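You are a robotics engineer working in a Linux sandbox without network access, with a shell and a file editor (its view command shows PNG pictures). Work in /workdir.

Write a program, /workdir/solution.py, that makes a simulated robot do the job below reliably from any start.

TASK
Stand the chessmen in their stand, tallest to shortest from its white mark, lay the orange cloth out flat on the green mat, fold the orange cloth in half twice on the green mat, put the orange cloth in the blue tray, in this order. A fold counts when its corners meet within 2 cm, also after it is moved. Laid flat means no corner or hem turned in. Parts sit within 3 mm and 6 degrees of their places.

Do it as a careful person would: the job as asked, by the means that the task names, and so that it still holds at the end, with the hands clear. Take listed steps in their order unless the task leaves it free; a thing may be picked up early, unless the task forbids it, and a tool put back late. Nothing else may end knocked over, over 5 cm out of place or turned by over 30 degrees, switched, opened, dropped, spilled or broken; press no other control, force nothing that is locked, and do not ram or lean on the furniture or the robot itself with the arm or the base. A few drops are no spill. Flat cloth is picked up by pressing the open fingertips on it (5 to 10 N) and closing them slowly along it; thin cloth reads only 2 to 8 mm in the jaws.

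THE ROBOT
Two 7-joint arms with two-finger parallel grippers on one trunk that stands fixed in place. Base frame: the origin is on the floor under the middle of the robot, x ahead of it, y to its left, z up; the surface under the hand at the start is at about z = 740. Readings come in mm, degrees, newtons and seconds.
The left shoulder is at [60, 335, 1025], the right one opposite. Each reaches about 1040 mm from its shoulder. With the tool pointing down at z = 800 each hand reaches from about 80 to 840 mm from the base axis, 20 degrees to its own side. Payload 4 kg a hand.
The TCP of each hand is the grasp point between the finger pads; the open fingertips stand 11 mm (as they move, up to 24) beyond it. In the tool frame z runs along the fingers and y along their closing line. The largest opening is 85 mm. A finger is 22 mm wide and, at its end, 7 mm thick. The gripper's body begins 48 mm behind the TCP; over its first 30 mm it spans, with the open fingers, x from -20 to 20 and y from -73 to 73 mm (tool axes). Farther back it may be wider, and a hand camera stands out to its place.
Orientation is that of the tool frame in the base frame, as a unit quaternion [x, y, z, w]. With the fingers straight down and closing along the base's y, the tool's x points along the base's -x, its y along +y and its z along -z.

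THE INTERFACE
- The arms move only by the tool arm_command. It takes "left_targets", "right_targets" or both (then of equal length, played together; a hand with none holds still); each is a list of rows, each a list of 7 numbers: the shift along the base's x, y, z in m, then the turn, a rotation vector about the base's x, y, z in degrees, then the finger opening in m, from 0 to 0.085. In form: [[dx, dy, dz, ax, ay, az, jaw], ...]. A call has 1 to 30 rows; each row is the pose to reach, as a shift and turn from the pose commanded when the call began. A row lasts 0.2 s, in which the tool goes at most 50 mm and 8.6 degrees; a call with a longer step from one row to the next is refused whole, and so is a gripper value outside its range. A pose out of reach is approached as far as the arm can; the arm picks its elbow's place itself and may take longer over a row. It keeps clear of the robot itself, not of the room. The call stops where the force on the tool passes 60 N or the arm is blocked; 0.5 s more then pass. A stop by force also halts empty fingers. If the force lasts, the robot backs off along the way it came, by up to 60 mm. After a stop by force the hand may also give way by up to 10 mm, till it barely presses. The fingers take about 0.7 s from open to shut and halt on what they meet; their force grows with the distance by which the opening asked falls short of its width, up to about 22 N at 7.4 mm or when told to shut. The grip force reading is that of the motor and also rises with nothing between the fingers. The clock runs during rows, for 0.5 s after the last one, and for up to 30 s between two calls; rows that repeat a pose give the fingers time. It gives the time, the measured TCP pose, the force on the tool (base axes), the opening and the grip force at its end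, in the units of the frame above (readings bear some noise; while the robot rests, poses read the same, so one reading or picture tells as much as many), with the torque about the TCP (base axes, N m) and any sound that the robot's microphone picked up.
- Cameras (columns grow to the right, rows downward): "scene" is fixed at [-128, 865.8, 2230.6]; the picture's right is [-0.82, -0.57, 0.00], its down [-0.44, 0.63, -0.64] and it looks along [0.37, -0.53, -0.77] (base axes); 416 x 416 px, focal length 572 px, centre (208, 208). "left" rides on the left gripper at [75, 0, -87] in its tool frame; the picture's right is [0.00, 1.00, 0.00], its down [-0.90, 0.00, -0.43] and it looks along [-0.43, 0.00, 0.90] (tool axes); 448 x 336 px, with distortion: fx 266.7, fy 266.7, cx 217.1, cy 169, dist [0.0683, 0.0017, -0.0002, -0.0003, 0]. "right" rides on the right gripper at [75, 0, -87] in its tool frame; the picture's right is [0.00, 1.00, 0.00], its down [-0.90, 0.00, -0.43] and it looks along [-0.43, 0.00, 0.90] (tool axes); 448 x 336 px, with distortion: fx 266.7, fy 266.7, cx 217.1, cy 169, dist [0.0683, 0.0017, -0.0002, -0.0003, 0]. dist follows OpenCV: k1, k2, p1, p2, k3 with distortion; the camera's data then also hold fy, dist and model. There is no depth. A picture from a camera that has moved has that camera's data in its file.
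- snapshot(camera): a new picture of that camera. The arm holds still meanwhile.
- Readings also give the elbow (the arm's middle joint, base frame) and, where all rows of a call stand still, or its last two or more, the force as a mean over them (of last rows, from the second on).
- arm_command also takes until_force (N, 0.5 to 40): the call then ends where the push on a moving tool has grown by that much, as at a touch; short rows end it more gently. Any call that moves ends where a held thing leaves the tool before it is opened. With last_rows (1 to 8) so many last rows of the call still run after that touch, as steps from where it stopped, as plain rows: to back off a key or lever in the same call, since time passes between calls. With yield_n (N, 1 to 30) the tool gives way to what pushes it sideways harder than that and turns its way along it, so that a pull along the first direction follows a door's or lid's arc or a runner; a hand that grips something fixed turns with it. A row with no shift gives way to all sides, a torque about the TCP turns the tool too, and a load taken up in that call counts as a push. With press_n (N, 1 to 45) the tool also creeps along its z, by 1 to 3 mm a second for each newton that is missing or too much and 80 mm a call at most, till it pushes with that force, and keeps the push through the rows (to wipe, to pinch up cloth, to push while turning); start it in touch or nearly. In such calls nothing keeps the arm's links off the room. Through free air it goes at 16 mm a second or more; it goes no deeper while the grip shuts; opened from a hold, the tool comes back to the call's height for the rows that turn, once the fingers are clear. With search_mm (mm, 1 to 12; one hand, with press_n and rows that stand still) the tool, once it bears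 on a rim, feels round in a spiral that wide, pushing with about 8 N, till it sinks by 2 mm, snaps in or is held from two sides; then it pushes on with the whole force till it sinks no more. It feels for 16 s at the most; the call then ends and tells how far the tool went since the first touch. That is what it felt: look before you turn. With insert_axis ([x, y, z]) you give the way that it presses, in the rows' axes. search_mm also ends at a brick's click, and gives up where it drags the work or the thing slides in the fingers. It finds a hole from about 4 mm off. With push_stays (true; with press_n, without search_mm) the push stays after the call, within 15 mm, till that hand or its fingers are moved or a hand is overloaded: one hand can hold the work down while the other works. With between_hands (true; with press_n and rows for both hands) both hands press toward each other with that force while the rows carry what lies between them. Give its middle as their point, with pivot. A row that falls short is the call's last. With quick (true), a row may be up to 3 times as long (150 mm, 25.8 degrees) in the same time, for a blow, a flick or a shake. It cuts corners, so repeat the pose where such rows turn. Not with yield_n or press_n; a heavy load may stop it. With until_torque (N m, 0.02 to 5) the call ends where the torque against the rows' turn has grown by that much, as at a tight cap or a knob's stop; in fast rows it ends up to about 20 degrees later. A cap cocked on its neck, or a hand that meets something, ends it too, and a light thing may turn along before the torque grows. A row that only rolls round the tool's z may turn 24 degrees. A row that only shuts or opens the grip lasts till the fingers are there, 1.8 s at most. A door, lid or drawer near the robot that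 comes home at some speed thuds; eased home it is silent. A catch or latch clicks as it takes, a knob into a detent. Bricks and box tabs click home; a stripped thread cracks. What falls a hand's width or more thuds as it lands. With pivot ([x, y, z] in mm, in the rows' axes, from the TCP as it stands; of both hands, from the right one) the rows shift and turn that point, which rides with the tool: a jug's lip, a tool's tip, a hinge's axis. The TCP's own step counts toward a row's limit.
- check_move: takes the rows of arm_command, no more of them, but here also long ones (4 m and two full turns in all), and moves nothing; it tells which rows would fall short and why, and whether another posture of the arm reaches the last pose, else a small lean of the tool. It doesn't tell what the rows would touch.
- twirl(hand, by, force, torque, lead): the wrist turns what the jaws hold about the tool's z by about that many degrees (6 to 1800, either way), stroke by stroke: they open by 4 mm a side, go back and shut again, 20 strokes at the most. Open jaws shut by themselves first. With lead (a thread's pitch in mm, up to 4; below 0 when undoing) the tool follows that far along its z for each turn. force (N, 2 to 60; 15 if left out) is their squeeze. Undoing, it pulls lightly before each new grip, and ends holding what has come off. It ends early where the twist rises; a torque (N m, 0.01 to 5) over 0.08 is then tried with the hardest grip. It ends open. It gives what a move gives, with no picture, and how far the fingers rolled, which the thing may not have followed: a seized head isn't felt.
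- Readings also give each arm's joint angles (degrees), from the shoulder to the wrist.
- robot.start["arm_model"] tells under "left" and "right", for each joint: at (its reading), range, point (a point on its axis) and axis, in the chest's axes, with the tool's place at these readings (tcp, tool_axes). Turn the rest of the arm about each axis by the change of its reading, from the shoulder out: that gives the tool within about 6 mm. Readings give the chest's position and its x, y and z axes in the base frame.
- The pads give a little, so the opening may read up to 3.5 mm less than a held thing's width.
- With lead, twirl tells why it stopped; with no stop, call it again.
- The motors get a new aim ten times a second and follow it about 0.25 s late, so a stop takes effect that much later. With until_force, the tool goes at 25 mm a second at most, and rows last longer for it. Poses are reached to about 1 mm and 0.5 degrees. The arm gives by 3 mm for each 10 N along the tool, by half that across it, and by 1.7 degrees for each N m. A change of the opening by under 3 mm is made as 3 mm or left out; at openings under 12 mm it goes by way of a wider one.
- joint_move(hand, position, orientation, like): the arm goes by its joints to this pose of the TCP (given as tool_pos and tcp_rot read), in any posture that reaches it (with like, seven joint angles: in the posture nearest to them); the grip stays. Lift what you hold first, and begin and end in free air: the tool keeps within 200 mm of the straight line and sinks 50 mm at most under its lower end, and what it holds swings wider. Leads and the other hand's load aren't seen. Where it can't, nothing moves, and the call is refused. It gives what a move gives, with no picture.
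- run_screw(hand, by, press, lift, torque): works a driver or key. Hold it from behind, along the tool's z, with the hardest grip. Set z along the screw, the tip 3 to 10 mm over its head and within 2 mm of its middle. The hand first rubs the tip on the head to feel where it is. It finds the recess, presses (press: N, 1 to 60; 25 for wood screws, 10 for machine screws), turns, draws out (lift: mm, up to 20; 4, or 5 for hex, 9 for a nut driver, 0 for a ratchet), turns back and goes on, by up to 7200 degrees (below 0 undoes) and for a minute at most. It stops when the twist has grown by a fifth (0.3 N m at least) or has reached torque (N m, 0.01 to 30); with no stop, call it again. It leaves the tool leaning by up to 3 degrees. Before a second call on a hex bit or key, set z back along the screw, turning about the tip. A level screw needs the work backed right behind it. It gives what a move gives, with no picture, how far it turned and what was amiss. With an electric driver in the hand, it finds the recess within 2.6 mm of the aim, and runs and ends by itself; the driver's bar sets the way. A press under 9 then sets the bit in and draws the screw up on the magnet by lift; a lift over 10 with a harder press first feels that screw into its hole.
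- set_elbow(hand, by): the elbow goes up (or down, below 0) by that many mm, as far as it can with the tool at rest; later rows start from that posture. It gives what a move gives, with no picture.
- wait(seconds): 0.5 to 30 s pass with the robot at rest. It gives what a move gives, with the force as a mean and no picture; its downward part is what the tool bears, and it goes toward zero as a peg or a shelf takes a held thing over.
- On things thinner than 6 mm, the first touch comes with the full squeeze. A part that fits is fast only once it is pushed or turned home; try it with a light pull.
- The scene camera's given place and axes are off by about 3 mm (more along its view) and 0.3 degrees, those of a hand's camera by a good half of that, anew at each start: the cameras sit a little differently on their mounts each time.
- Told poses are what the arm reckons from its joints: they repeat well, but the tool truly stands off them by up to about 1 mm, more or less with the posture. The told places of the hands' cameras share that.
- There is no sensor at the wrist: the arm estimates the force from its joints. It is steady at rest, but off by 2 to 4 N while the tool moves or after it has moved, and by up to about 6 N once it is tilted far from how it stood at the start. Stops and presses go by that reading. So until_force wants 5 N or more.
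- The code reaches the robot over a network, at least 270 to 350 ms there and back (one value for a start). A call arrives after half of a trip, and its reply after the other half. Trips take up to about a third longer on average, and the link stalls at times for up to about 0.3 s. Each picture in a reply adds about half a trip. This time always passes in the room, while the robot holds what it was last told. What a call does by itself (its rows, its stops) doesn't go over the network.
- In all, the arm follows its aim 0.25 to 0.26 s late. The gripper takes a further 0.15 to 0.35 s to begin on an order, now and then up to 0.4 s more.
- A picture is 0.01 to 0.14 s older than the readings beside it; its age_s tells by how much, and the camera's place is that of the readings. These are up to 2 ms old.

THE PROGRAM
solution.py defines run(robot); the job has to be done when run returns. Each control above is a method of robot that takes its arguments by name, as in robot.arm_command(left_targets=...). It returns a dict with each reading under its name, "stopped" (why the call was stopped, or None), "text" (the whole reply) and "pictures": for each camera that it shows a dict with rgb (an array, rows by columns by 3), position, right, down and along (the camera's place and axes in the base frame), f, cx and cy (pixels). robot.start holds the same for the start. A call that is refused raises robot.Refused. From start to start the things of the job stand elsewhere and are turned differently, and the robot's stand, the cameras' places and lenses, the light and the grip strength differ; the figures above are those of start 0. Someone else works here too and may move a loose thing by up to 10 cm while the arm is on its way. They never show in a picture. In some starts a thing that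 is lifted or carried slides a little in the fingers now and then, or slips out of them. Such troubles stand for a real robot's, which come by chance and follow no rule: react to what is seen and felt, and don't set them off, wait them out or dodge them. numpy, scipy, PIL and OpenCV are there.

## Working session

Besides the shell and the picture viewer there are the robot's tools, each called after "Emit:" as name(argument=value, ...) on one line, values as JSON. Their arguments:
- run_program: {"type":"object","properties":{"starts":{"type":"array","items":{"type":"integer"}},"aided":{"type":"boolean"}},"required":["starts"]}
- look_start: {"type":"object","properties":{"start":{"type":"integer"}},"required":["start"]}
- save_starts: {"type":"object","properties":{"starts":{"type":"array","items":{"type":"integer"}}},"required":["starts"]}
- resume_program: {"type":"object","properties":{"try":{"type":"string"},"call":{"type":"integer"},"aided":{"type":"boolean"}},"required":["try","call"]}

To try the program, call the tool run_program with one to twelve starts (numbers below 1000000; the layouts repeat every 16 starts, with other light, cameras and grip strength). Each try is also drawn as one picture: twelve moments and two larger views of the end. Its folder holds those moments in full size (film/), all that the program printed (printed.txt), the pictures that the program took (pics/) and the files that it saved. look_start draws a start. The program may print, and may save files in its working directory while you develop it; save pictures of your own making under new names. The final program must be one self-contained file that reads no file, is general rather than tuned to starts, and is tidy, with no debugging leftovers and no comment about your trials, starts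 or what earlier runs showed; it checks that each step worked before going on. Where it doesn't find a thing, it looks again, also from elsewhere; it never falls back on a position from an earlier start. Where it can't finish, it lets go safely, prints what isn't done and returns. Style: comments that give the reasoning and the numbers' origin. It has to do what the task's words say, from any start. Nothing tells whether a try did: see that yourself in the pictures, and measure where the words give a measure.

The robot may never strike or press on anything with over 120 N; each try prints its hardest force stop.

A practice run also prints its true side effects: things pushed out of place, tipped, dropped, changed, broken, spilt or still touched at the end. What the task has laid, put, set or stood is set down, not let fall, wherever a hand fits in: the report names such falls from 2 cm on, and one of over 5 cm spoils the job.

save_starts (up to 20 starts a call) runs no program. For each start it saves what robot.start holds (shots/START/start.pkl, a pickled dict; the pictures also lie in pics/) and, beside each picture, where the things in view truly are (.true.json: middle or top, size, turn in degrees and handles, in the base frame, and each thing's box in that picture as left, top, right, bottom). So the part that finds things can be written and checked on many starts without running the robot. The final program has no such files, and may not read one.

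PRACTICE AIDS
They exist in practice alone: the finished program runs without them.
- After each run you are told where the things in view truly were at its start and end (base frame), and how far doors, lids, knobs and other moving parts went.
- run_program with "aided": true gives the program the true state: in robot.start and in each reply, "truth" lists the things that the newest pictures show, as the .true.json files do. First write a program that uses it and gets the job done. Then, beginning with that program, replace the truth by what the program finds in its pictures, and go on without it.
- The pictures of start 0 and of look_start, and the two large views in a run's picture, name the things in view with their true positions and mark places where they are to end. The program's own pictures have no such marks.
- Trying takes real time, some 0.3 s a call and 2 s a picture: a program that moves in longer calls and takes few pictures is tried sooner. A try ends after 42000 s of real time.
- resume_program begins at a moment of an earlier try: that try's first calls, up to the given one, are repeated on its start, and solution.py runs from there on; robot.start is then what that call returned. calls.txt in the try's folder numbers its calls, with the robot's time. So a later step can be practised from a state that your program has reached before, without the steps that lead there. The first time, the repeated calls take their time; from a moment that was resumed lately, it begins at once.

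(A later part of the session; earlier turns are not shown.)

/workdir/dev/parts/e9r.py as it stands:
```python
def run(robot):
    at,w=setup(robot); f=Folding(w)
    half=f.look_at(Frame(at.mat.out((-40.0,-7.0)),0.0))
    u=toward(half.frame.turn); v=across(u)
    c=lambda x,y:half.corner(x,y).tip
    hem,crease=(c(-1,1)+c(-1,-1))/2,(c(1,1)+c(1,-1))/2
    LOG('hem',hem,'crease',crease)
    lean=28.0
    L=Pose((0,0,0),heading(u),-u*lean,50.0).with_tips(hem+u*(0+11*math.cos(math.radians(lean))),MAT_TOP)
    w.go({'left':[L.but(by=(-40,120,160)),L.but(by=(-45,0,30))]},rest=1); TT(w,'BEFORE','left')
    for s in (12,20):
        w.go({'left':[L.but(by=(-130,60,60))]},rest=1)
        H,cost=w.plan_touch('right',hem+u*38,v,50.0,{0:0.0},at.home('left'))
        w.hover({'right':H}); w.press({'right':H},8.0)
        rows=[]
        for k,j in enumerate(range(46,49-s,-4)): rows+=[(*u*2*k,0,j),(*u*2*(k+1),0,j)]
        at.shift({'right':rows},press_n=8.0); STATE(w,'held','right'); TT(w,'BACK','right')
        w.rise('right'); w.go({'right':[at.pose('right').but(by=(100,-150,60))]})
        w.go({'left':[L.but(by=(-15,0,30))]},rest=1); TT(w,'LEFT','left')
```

View /workdir/dev/v.png

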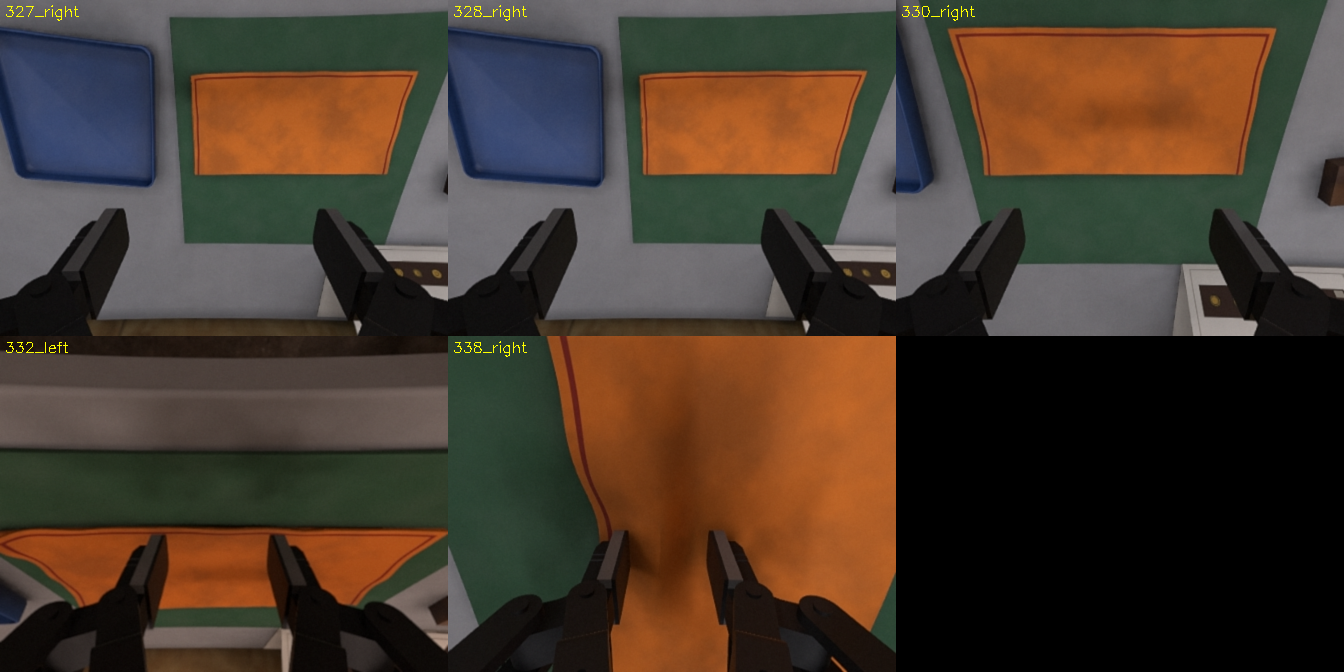

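```bash
cd /workdir; ls; ls dev dev/parts; wc -l dev/parts/*.py; cat dev/e9.sh; cat dev/mk.sh
```

```text
dev
pics
runs
shots
solution.py
start0
dev:
c1.py
c2.py
crop.py
e9.sh
fl.sh
fm.py
fo.sh
k2.py
kin.py
kites.py
last.sh
lg.sh
lib.py
m_left.png
m_right.png
m_scene.png
maps.sh
mk.sh
mont.py
o1.py
o2.py
o3.py
o4.py
o5.py
old_60_b.py
old_85_fold_b.py
old_fold.py
old_sight.py
old_spread_kite.py
old_spread_tri.py
parts
seq.py
t1.py
t10.py
t2.py
t3.py
t4.py
t5.py
t6.py
t7.py
t8.py
t9.py
tile.py
truth.py
undef.py
v.png
v2.png
z.py

dev/parts:
10_motion.py
20_camera.py
25_room.py
30_chess_sight.py
40_station.py
50_chess.py
60_cloth_sight.py
70_cloth_moves.py
80_spread.py
85_fold.py
base0.py
dbg.py
dbg2.py
e1.py
e2.py
e3.py
e4.py
e5.py
e6.py
e6a.py
e7.py
e8.py
e9.py
e9lib.py
e9r.py
exp1.py
run.py
   198 dev/parts/10_motion.py
   172 dev/parts/20_camera.py
    75 dev/parts/25_room.py
   280 dev/parts/30_chess_sight.py
    82 dev/parts/40_station.py
   330 dev/parts/50_chess.py
   203 dev/parts/60_cloth_sight.py
   238 dev/parts/70_cloth_moves.py
   191 dev/parts/80_spread.py
   175 dev/parts/85_fold.py
   166 dev/parts/base0.py
    16 dev/parts/dbg.py
    68 dev/parts/dbg2.py
    21 dev/parts/e1.py
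    14 dev/parts/e2.py
    28 dev/parts/e3.py
    20 dev/parts/e4.py
     5 dev/parts/e5.py
     4 dev/parts/e6.py
    32 dev/parts/e6a.py
    16 dev/parts/e7.py
    14 dev/parts/e8.py
   150 dev/parts/e9.py
   131 dev/parts/e9lib.py
    19 dev/parts/e9r.py
     8 dev/parts/exp1.py
    26 dev/parts/run.py
  2682 total
cd /workdir; cat dev/parts/e9lib.py dev/parts/e9r.py > dev/parts/e9.py; bash dev/mk.sh e9.py; python3 dev/undef.py; date
#!/bin/bash
cd /workdir/dev/parts; cat [0-9][0-9]_*.py dbg2.py ${1:-run.py} > /workdir/solution.py; python3 -c "import ast;ast.parse(open('/workdir/solution.py').read())"
```

```bash
cd /workdir; cat dev/parts/10_motion.py dev/parts/70_cloth_moves.py
```

```text
import math

import cv2
import numpy as np
from scipy import ndimage, optimize
from scipy.spatial.transform import Rotation

HANDS = ("left", "right")
SIDE = {"left": 1, "right": -1}             # sign of y on a hand's own side
OTHER = {"left": "right", "right": "left"}

# ---- The robot, from its description (mm, degrees, newtons)
SHOULDER = {"left": np.array([60.0, 335.0, 1025.0]), "right": np.array([60.0, -335.0, 1025.0])}
UPPER_ARM, FOREARM, WRIST_TO_TCP = 420.0, 315.0, 310.0      # lengths in the arm model
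REACH = 726.0                               # shoulder to wrist, a little short of the straight arm
CAMERA_AT = np.array([75.0, 0.0, -87.0])    # a hand's camera in its tool frame
CAMERA_AXES = np.array([[0.0, 1.0, 0.0], [-0.903, 0.0, -0.43], [-0.43, 0.0, 0.903]]).T    # its right, down, along
DOWN = np.diag([-1.0, 1.0, -1.0])           # fingers down, camera toward the robot: yaw 0
OPEN = 85.0
TABLE = 740.0
WORK_AREA = ((200.0, -640.0), (960.0, 620.0))               # what the hands reach of the table


class GiveUp(Exception):
    """A step can't be finished; the text says what isn't done."""


def unit(v):
    v = np.asarray(v, float)
    return v / max(np.linalg.norm(v), 1e-9)


def norm(v):
    return float(np.linalg.norm(v))


def heading(v):
    return math.degrees(math.atan2(v[1], v[0]))


def toward(degrees):
    return np.array([math.cos(math.radians(degrees)), math.sin(math.radians(degrees))])


def across(v):
    """v turned a quarter to the left."""
    return np.array([-v[1], v[0]])


def wrap(degrees, period=360.0):
    return (degrees + period / 2) % period - period / 2


def tip_length(jaw):
    """How far the fingertips stand beyond the TCP: they swing on an arc from 11 mm (open) to 24."""
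    return 24.0 - 60.0 + math.sqrt(60.0 ** 2 - (jaw / 2 - 5.0) ** 2)


class Pose:
    """A hand's place, yaw (not wrapped), lean (the way the wrist leans, in degrees) and opening."""

    def __init__(self, p, yaw, lean=(0.0, 0.0), jaw=OPEN):
        self.p, self.yaw = np.array(p, float), float(yaw)
        self.lean, self.jaw = np.array(lean, float), float(jaw)

    def but(self, p=None, yaw=None, lean=None, jaw=None, by=(0.0, 0.0, 0.0)):
        return Pose((self.p if p is None else np.array(p, float)) + by, self.yaw if yaw is None else yaw,
                    self.lean if lean is None else lean, self.jaw if jaw is None else jaw)

    @property
    def axes(self):
        tip = Rotation.from_rotvec([-self.lean[1], self.lean[0], 0.0], degrees=True)
        return (tip * Rotation.from_euler("z", self.yaw, degrees=True)).as_matrix() @ DOWN

    @property
    def wrist(self):
        return self.p - self.axes[:, 2] * WRIST_TO_TCP

    @property
    def tips(self):
        """The point between the fingertips, at the height of their lowest edge (a finger is 22 mm wide)."""
        axes = self.axes
        drop = 11.0 * abs(axes[2, 0]) + self.jaw / 2 * abs(axes[2, 1])
        return self.p + axes[:, 2] * tip_length(self.jaw) - [0.0, 0.0, drop]

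    def with_tips(self, xy, z):
        return self.but(by=np.array([xy[0], xy[1], z]) - self.tips)


def yaw_range(hand, xy):
    """The last joint is at its end when the camera points back along the forearm: keep 12 degrees off that.
    The elbow stands outward, which turns the forearm inward by 10 degrees or more."""
    forearm = heading(np.asarray(xy[:2]) - SHOULDER[hand][:2]) - 10.0 * SIDE[hand]
    return (forearm + 12.0, forearm + 320.0) if hand == "left" else (forearm - 320.0, forearm - 12.0)


def yaws_closing_along(hand, xy, line):
    """The one or two yaws within the last joint's range at which the fingers close along that line."""
    low, high = yaw_range(hand, xy)
    first = low + (heading(line) - 90.0 - low) % 180.0
    return [yaw for yaw in (first, first + 180.0) if yaw <= high]


def strain(hand, pose):
    """Above 0 where a pose is out of reach (mm), or bends the wrist too far back (5 to the degree)."""
    arm = pose.wrist - SHOULDER[hand]
    length = norm(arm)
    cosine = (length ** 2 + FOREARM ** 2 - UPPER_ARM ** 2) / (2 * length * FOREARM)
    # The forearm lies below the line to the wrist by up to that angle; by half of it with the elbow outward.
    rise = math.asin(arm[2] / length) - 0.5 * math.acos(np.clip(cosine, -1.0, 1.0))
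    forearm = np.append(unit(arm[:2]) * math.cos(rise), math.sin(rise))
    bend = math.degrees(math.acos(np.clip(forearm @ pose.axes[:, 2], -1.0, 1.0)))
    return max(length - REACH, 5.0 * (bend - 110.0))


def in_reach(hand, pose, level_jaws=False, most=60):
    """The pose, leaned toward the shoulder as far as the reach needs; the fingertips keep their place.
    With level_jaws it leans only about the closing line, so that both fingers still touch a top."""
    way = unit((SHOULDER[hand] - pose.p)[:2])
    if level_jaws:
        side = toward(pose.yaw)
        way = side if side @ way > 0 else -side
    tips, tried = pose.tips, []
    for angle in range(0, most + 1):
        leaned = pose.but(lean=pose.lean + way * angle).with_tips(tips[:2], tips[2])
        if strain(hand, leaned) <= 0:
            return leaned
        tried.append(leaned)
    return min(tried, key=lambda leaned: strain(hand, leaned))


class Arms:
    """Moves the hands along waypoints and keeps the newest readings."""

    def __init__(self, robot):
        self.robot = robot
        self.read = dict(robot.start)
        self.jaw = {hand: OPEN if self.width(hand) > 80 else self.width(hand) for hand in HANDS}

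    def note(self, reply):
        self.read.update(reply)
        return reply["stopped"]

    def width(self, hand):
        return self.read[hand + "_width"]

    def force(self, hand):
        return np.array(self.read[hand + "_wrist_force"])

    def pose(self, hand):
        axes = Rotation.from_quat(self.read[hand + "_tcp_rot"]).as_matrix()
        up = -axes[:, 2]
        lean = unit(up[:2]) * math.degrees(math.acos(np.clip(up[2], -1.0, 1.0)))
        level = Pose((0, 0, 0), 0.0, lean).axes.T @ axes
        yaw = -heading(level[:2, 0])
        # The last joint reads 180 where the camera points back along the forearm: that unwraps the yaw.
        forearm = heading(np.array(self.read[hand + "_tool_pos"]) - self.read[hand + "_elbow"])
        rough = forearm + SIDE[hand] * (180.0 - self.read[hand + "_joint angles"][6])
        return Pose(self.read[hand + "_tool_pos"], rough + wrap(yaw - rough), lean, self.jaw[hand])

    def follow(self, ways, step=45.0, rest=0, **options):
        """Plays {hand: [waypoints]} together, in rows of at most step mm and 8 degrees.
        Gives why it was stopped, or None."""
        poses = {hand: [self.pose(hand)] for hand in ways}
        for goals in zip(*ways.values()):
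            pairs = [(poses[hand][-1], goal) for hand, goal in zip(ways, goals)]
            count = max(math.ceil(max(norm(b.p - a.p) / step, 1e-6,
                                      math.hypot(b.yaw - a.yaw, norm(b.lean - a.lean)) / 7.5)) for a, b in pairs)
            for hand, (a, b) in zip(ways, pairs):
                poses[hand] += [Pose(a.p + (b.p - a.p) * f, a.yaw + (b.yaw - a.yaw) * f,
                                     a.lean + (b.lean - a.lean) * f, b.jaw) for f in np.arange(1, count + 1) / count]
        poses = {hand: way[1:] + way[-1:] * rest for hand, way in poses.items()}
        # 22 rows turn by less than half a turn, so that a row's rotation vector is never ambiguous.
        for first in range(0, len(next(iter(poses.values()))), 22):
            stopped = self.play({hand: [self.pose(hand)] + way[first:first + 22] for hand, way in poses.items()},
                                **options)
            if stopped:
                return stopped
        return None

    def play(self, ways, **options):
        """One call, a row to each pose after the first, which stands for the pose that is commanded now."""
        rows = {hand + "_targets": [
            [*(pose.p - way[0].p) / 1000, *Rotation.from_matrix(pose.axes @ way[0].axes.T).as_rotvec(degrees=True),
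             pose.jaw / 1000] for pose in way[1:]] for hand, way in ways.items()}
        self.jaw.update({hand: way[-1].jaw for hand, way in ways.items()})
        return self.note(self.robot.arm_command(**rows, **options))

    def move(self, hand, *way, **options):
        return self.follow({hand: list(way)}, **options)

    def shift(self, steps, **options):
        """Plain rows {hand: [(dx, dy, dz, opening)]} in mm from the commanded pose, which keeps a push up."""
        rows = {hand + "_targets": [[x / 1000, y / 1000, z / 1000, 0.0, 0.0, 0.0, jaw / 1000] for x, y, z, jaw in way]
                for hand, way in steps.items()}
        for hand, way in steps.items():
            self.jaw[hand] = way[-1][3]
        return self.note(self.robot.arm_command(**rows, **options))


# ---- Handling the cloth

TRAY_SIZE, TRAY_RIM = 200.0, TABLE + 25.0


def hand_points(pose):
    """Points on a hand's gripper, wrist and camera, for the other hand to keep clear of."""
    half, tip = pose.jaw / 2, tip_length(pose.jaw)
    rings = [(11, half + 8, tip), (20, half + 45, tip - 60), (38, 73, tip - 100), (50, 50, tip - 130), (50, 50, tip - 220)]
    points = [(x * u, y * v, z) for x, y, z in rings for u in (-1, 0, 1) for v in (-1, 0, 1)]
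    points += [(x, y, z) for x in (60, 100) for y in (-35, 0, 35) for z in (-70, -130)]
    return pose.p + np.array(points) @ pose.axes.T


class ClothWork:
    """The looks and moves that the three cloth steps share."""
    PINCH_JAW = 50.0
    SWEEP_JAW, SWEEP_GAIN = 45.0, 0.6
    ANY_WAY = {turn: abs(turn) / 90.0 for turn in range(-165, 181, 15)}
    HOVER = 95.0                            # fingertips over the mat: clear of a heap and of the chessmen

    def __init__(self, station, fixed):
        self.at, self.fixed = station, fixed            # fixed: points of the stand, the chessmen and the leaflet
        self.tray, self.farthest = None, 0.0            # farthest: the largest x at which cloth has lain

    # -- Looking

    def scan(self, hand, low, high):
        """Maps that part of the table in strips, each seen from near enough for the stripe to show."""
        low, high, pictures = np.array(low), np.array(high), []
        counts = np.ceil((high - low) / (155.0, 430.0))
        xs, ys = [a + (b - a) * (np.arange(count) + 0.5) / count for a, b, count in zip(low, high, counts)]
        now = self.at.pose(hand)
        if now.tips[2] < MAT_TOP + self.HOVER:
            self.go({hand: [in_reach(hand, now.with_tips(now.tips[:2], MAT_TOP + self.HOVER))]})
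        for x in sorted(xs, key=lambda x: x * np.sign(xs.mean() - now.p[0])):
            for y in ys:
                pose = Pose((x + 10.0, y, MAT_TOP + 200.0), np.clip(0.0, *yaw_range(hand, (x, y))))
                while strain(hand, pose) > 0 and pose.p[0] > x - 90.0:       # the view reaches on between the fingers
                    pose = pose.but(by=(-10.0, 0.0, 0.0))
                self.go({hand: [in_reach(hand, pose)]}, rest=1)
                pictures.append(self.at.look(hand))
        cloth = ClothMap(pictures, low - 40.0, high + 40.0)
        MAP(self, cloth, "scan", pictures)
        if cloth.openness < 0.05:
            raise LookAgain("the cloth isn't there")
        self.farthest = max(self.farthest, cloth.points[:, 0].max())
        return cloth

    def find_cloth(self, turn):
        """Finds the cloth and the tray in wide views, and maps the cloth from close by."""
        self.at.go_home("left")
        pictures = self.at.survey("right", turn)
        self.tray = find_flat(pictures, blue, TRAY_RIM - 5.0, TRAY_SIZE) or self.tray
        grid = Grid(*WORK_AREA, 6.0)
        found = grid.xy[largest(grid.mean(pictures, orange, MAT_TOP + 10.0) > 0.4)]
        if len(found) * grid.step ** 2 < 0.1 * CLOTH_SIDE ** 2:
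            raise LookAgain("the cloth isn't in view")
        return self.scan("right", found.min(axis=0) - 15.0, found.max(axis=0) + 15.0)

    def scan_mat(self):
        """Maps the mat. The hand on its side reaches farthest over it."""
        middle = self.at.mat.middle
        hand = "left" if middle[1] > 0 else "right"
        self.at.go_home(OTHER[hand])
        cloth = self.scan(hand, middle - 205.0, middle + 205.0)
        if cloth.cut_off:
            raise LookAgain("the cloth isn't all on the mat")
        return cloth

    # -- Moving

    def go(self, ways, **options):
        stopped = self.at.follow(ways, **options)
        STATE(self, "go", *ways)
        if stopped:
            raise LookAgain(stopped)

    def carry(self, ways, **options):
        """Moves hands that hold the cloth. So light a thing can leave the fingers without a stop."""
        self.go(ways, **options)
        if not all(self.holds(hand) for hand in ways):
            raise LookAgain("the cloth isn't in the fingers")

    def obstacles(self, other):
        points = [self.fixed, hand_points(other)]
        if self.tray is not None:
            rim = np.linspace(-0.5, 0.5, 15) * TRAY_SIZE
            points.append(self.tray.out([point for a in rim for b in rim[[0, -1]]
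                                         for point in ((a, b, TRAY_RIM), (b, a, TRAY_RIM))]))
        # Beyond the cloth and the mat, the room isn't known to be free.
        limit = max(self.farthest, self.at.mat.middle[0] + MAT_SIZE) + 5.0
        points.append(np.moveaxis(np.mgrid[limit:limit + 1, -700:700:30, TABLE:TABLE + 200:30], 0, -1).reshape(-1, 3))
        return np.concatenate(points)

    def is_free(self, xy):
        """Whether the table is known to be bare around that place."""
        points = self.obstacles(self.at.home("left"))
        return self.at.mat.within(xy)[0] > -MAT_SIZE / 2 - 20.0 and np.linalg.norm(points[:, :2] - xy, axis=1).min() > 35.0

    def plan_touch(self, hand, xy, camera_way, jaw, turns, other=None, lean=(0.0, 0.0)):
        """A pose with both fingertips on that place, the camera about that way, and how awkward it is.
        turns: {degrees by which the hand may be turned from that: what that costs}."""
        low, high = yaw_range(hand, xy)
        obstacles, plans = self.obstacles(other or self.at.pose(OTHER[hand])), [(None, math.inf)]
        obstacles = obstacles[np.linalg.norm(obstacles[:, :2] - xy, axis=1) < 260.0]
        for turn, cost in turns.items():
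            yaw = low + (heading(camera_way) - 180.0 + turn - low) % 360.0
            if yaw <= high and cost < min(cost for _, cost in plans):
                pose = Pose((0, 0, 0), yaw, lean, jaw).with_tips(xy, self.at.ground(xy))
                pose = in_reach(hand, pose, True, 35)
                tight = 10.0 - min(clearance(pose, obstacles), clearance(pose.but(by=UP * 60.0), obstacles))
                plans.append((pose, cost + norm(pose.lean) / 10.0 + max(strain(hand, pose), 0.0) + max(tight, 0.0)))
        return min(plans, key=lambda plan: plan[1])

    def plan_hem_hold(self, hand, place, inward, camera_way, lean, other):
        """As plan_touch, for a ridge along the hem: one finger stands 10 mm outside it, the other 40 mm inside."""
        along = across(inward) * np.sign(across(inward) @ camera_way)
        pose, cost = self.plan_touch(hand, place + inward * 15.0, along, self.PINCH_JAW, {0: 0.0}, other, -along * lean)
        outer, inner = self.at.ground(place + np.outer((-14.0, 44.0), inward))
        return pose, cost + (1.0 if outer < inner else 6.0 if outer > inner else 0.0)     # the mat's edge is a step

    def hover(self, poses):
        ways = {}
        for hand, pose in poses.items():
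            now = self.at.pose(hand)
            ways[hand] = [in_reach(hand, now.with_tips(now.tips[:2], max(now.tips[2], MAT_TOP + self.HOVER))),
                          in_reach(hand, pose.with_tips(pose.tips[:2], MAT_TOP + self.HOVER))]
        self.go(ways, rest=1)

    def press(self, poses, force):
        """Sets the fingertips on the cloth."""
        self.go({hand: [pose.but(by=UP * 2.5)] for hand, pose in poses.items()}, step=18.0)
        self.at.shift({hand: [(0, 0, 0, pose.jaw)] * 3 for hand, pose in poses.items()}, press_n=force)
        STATE(self, "press", *poses)

    def pinch(self, poses, inward=None):
        """Shuts the pressed fingers step by step, which gathers a ridge of the top layer, and lifts that a little.
        The last step is long, as the jaws reopen for one under 12 mm. Quite flat cloth may not buckle the first time,
        and a single layer (1 mm) in the jaws is a mere tip, which won't bear the cloth.
        With inward, the hands go that way meanwhile, so that the inner fingers don't draw the cloth out of place."""
        for _ in range(3):
            self.press(poses, 7.0)
            if inward is None:
                self.at.shift({hand: [(0, 0, 0, jaw) for jaw in (40.0, 28.0, 14.0, 0.0, 0.0, 0.0)] for hand in poses},
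                              press_n=7.0)
            else:
                first, jaws = self.SWEEP_JAW, [*np.arange(self.SWEEP_JAW - 3.0, 11.0, -3.0), *[0.0] * 5]
                self.at.shift({hand: [(*inward * (first - jaw) * self.SWEEP_GAIN, tip_length(jaw) - tip_length(first), jaw)
                                      for jaw in jaws] for hand in poses})
            STATE(self, "pinch", *poses)
            ahead = np.zeros(2) if inward is None else inward * 0.6
            self.at.shift({hand: [(*ahead * z, z, 0.0) for z in (3.0, 3.0, 8.0, 16.0, 28.0)] for hand in poses})
            STATE(self, "lifted", *poses)
            poses = {hand: pose for hand, pose in poses.items() if self.at.width(hand) < 1.4}
            if not poses:
                return
            LOG("MISSED", list(poses))
            self.go({hand: [pose.but(by=UP * 30.0)] for hand, pose in poses.items()}, rest=3)
        raise LookAgain("the fingers took no cloth")

    def holds(self, hand):
        return self.at.jaw[hand] == 0.0 and self.at.width(hand) > 1.0

    def rise(self, *hands):
        poses = {hand: self.at.pose(hand) for hand in hands}
        self.go({hand: [in_reach(hand, pose.with_tips(pose.tips[:2], max(pose.tips[2], MAT_TOP + self.HOVER)))]
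                 for hand, pose in poses.items()})

    def slide(self, hand, place, shift=np.zeros(2)):
        """Presses the top layer down there and draws it along: the pads grip it better than what lies under it.
        The hand turns as little as there is room for."""
        pose, cost = self.plan_touch(hand, place, toward(self.at.pose(hand).yaw + 180.0), 14.0, self.ANY_WAY)
        LOG("slide", hand, place, shift, cost)
        if cost > 15.0:
            raise LookAgain("there is no room for the hand")
        self.hover({hand: pose})
        self.press({hand: pose}, 4.0)
        count = max(math.ceil(norm(shift) / 5.0), 1)
        self.at.shift({hand: [(*shift * min(row / count, 1.0), 0.0, 14.0) for row in range(1, count + 3)]}, press_n=4.0)
        STATE(self, "drawn", hand)
        self.rise(hand)

    def let_go(self, way, on=45.0):
        """Opens the hands while they go on that way: the ridges fall forward and unfold, clear of the rear fingers."""
        hands = [hand for hand in HANDS if self.at.jaw[hand] == 0.0]
        self.at.shift({hand: [(*way * 20.0, 0.0, 45.0)] * 2 + [(*way * on, z, 45.0) for z in (10.0, 30.0, 60.0, 90.0)]
                       for hand in hands})
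        STATE(self, "let go", *hands)

    def carrying(self, hand, xy, height, yaw, lean=(0.0, 0.0)):
        """The shut hand with its fingertips so high over the mat."""
        pose = Pose((0, 0, 0), np.clip(yaw, *yaw_range(hand, xy)), lean, 0.0)
        return in_reach(hand, pose.with_tips(xy, MAT_TOP + height))

    def put_down(self):
        """Lays on the mat what a hand still holds, and lets go."""
        for hand in HANDS:
            if self.holds(hand):
                now, xy = self.at.pose(hand), self.at.mat.out((60.0, 60.0 * SIDE[hand]))
                if now.tips[2] > MAT_TOP + 50.0:
                    self.at.move(hand, self.carrying(hand, xy, 30.0, now.yaw))
            self.at.shift({hand: [(0, 0, 0, self.PINCH_JAW)] * 3})
            self.at.go_home(hand)


class Curtain:
    """The cloth between both hands. turn is the way from the right hand to the left one; both lean outward."""

    def __init__(self, work, lean):
        self.work, self.at, self.lean = work, work.at, lean
        self.middle, self.span, self.turn = self.measure()
        # The ridges in the fingers are to run along the line between the hands.
        self.twists = {hand: 180.0 * round((self.at.pose(hand).yaw - self.turn) / 180.0) for hand in HANDS}

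    def measure(self):
        left, right = (self.at.pose(hand).tips[:2] for hand in HANDS)
        return (left + right) / 2, norm(left - right), 90.0 + wrap(heading(left - right) - 90.0)

    def ways(self, stations):
        """stations: (middle, height of the fingertips, turn)"""
        return {hand: [self.work.carrying(hand, middle + SIDE[hand] * toward(turn) * self.span / 2, height,
                                          turn + self.twists[hand], SIDE[hand] * toward(turn) * self.lean)
                       for middle, height, turn in stations] for hand in HANDS}

    def carry(self, stations, **options):
        self.work.carry(self.ways(stations), **options)

    def hang(self, middle, turn, widest):
        """Lifts the cloth clear of the mat before it goes far, and moves the hands apart till it is taut."""
        self.carry([(self.middle + (middle - self.middle) * part, height, self.turn + (turn - self.turn) * part)
                    for part, height in ((0.0, 90.0), (0.15, 200.0), (0.6, CLOTH_SIDE), (1.0, CLOTH_SIDE))], rest=2)
        self.span = max(widest, self.span + 4.0)
        taut = self.at.follow(self.ways([(middle, CLOTH_SIDE, turn)]), step=2.5, until_force=6.0)
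        STATE(self.work, "taut", *HANDS)
        self.span = self.measure()[1] - (3.0 if taut else 0.0)
```

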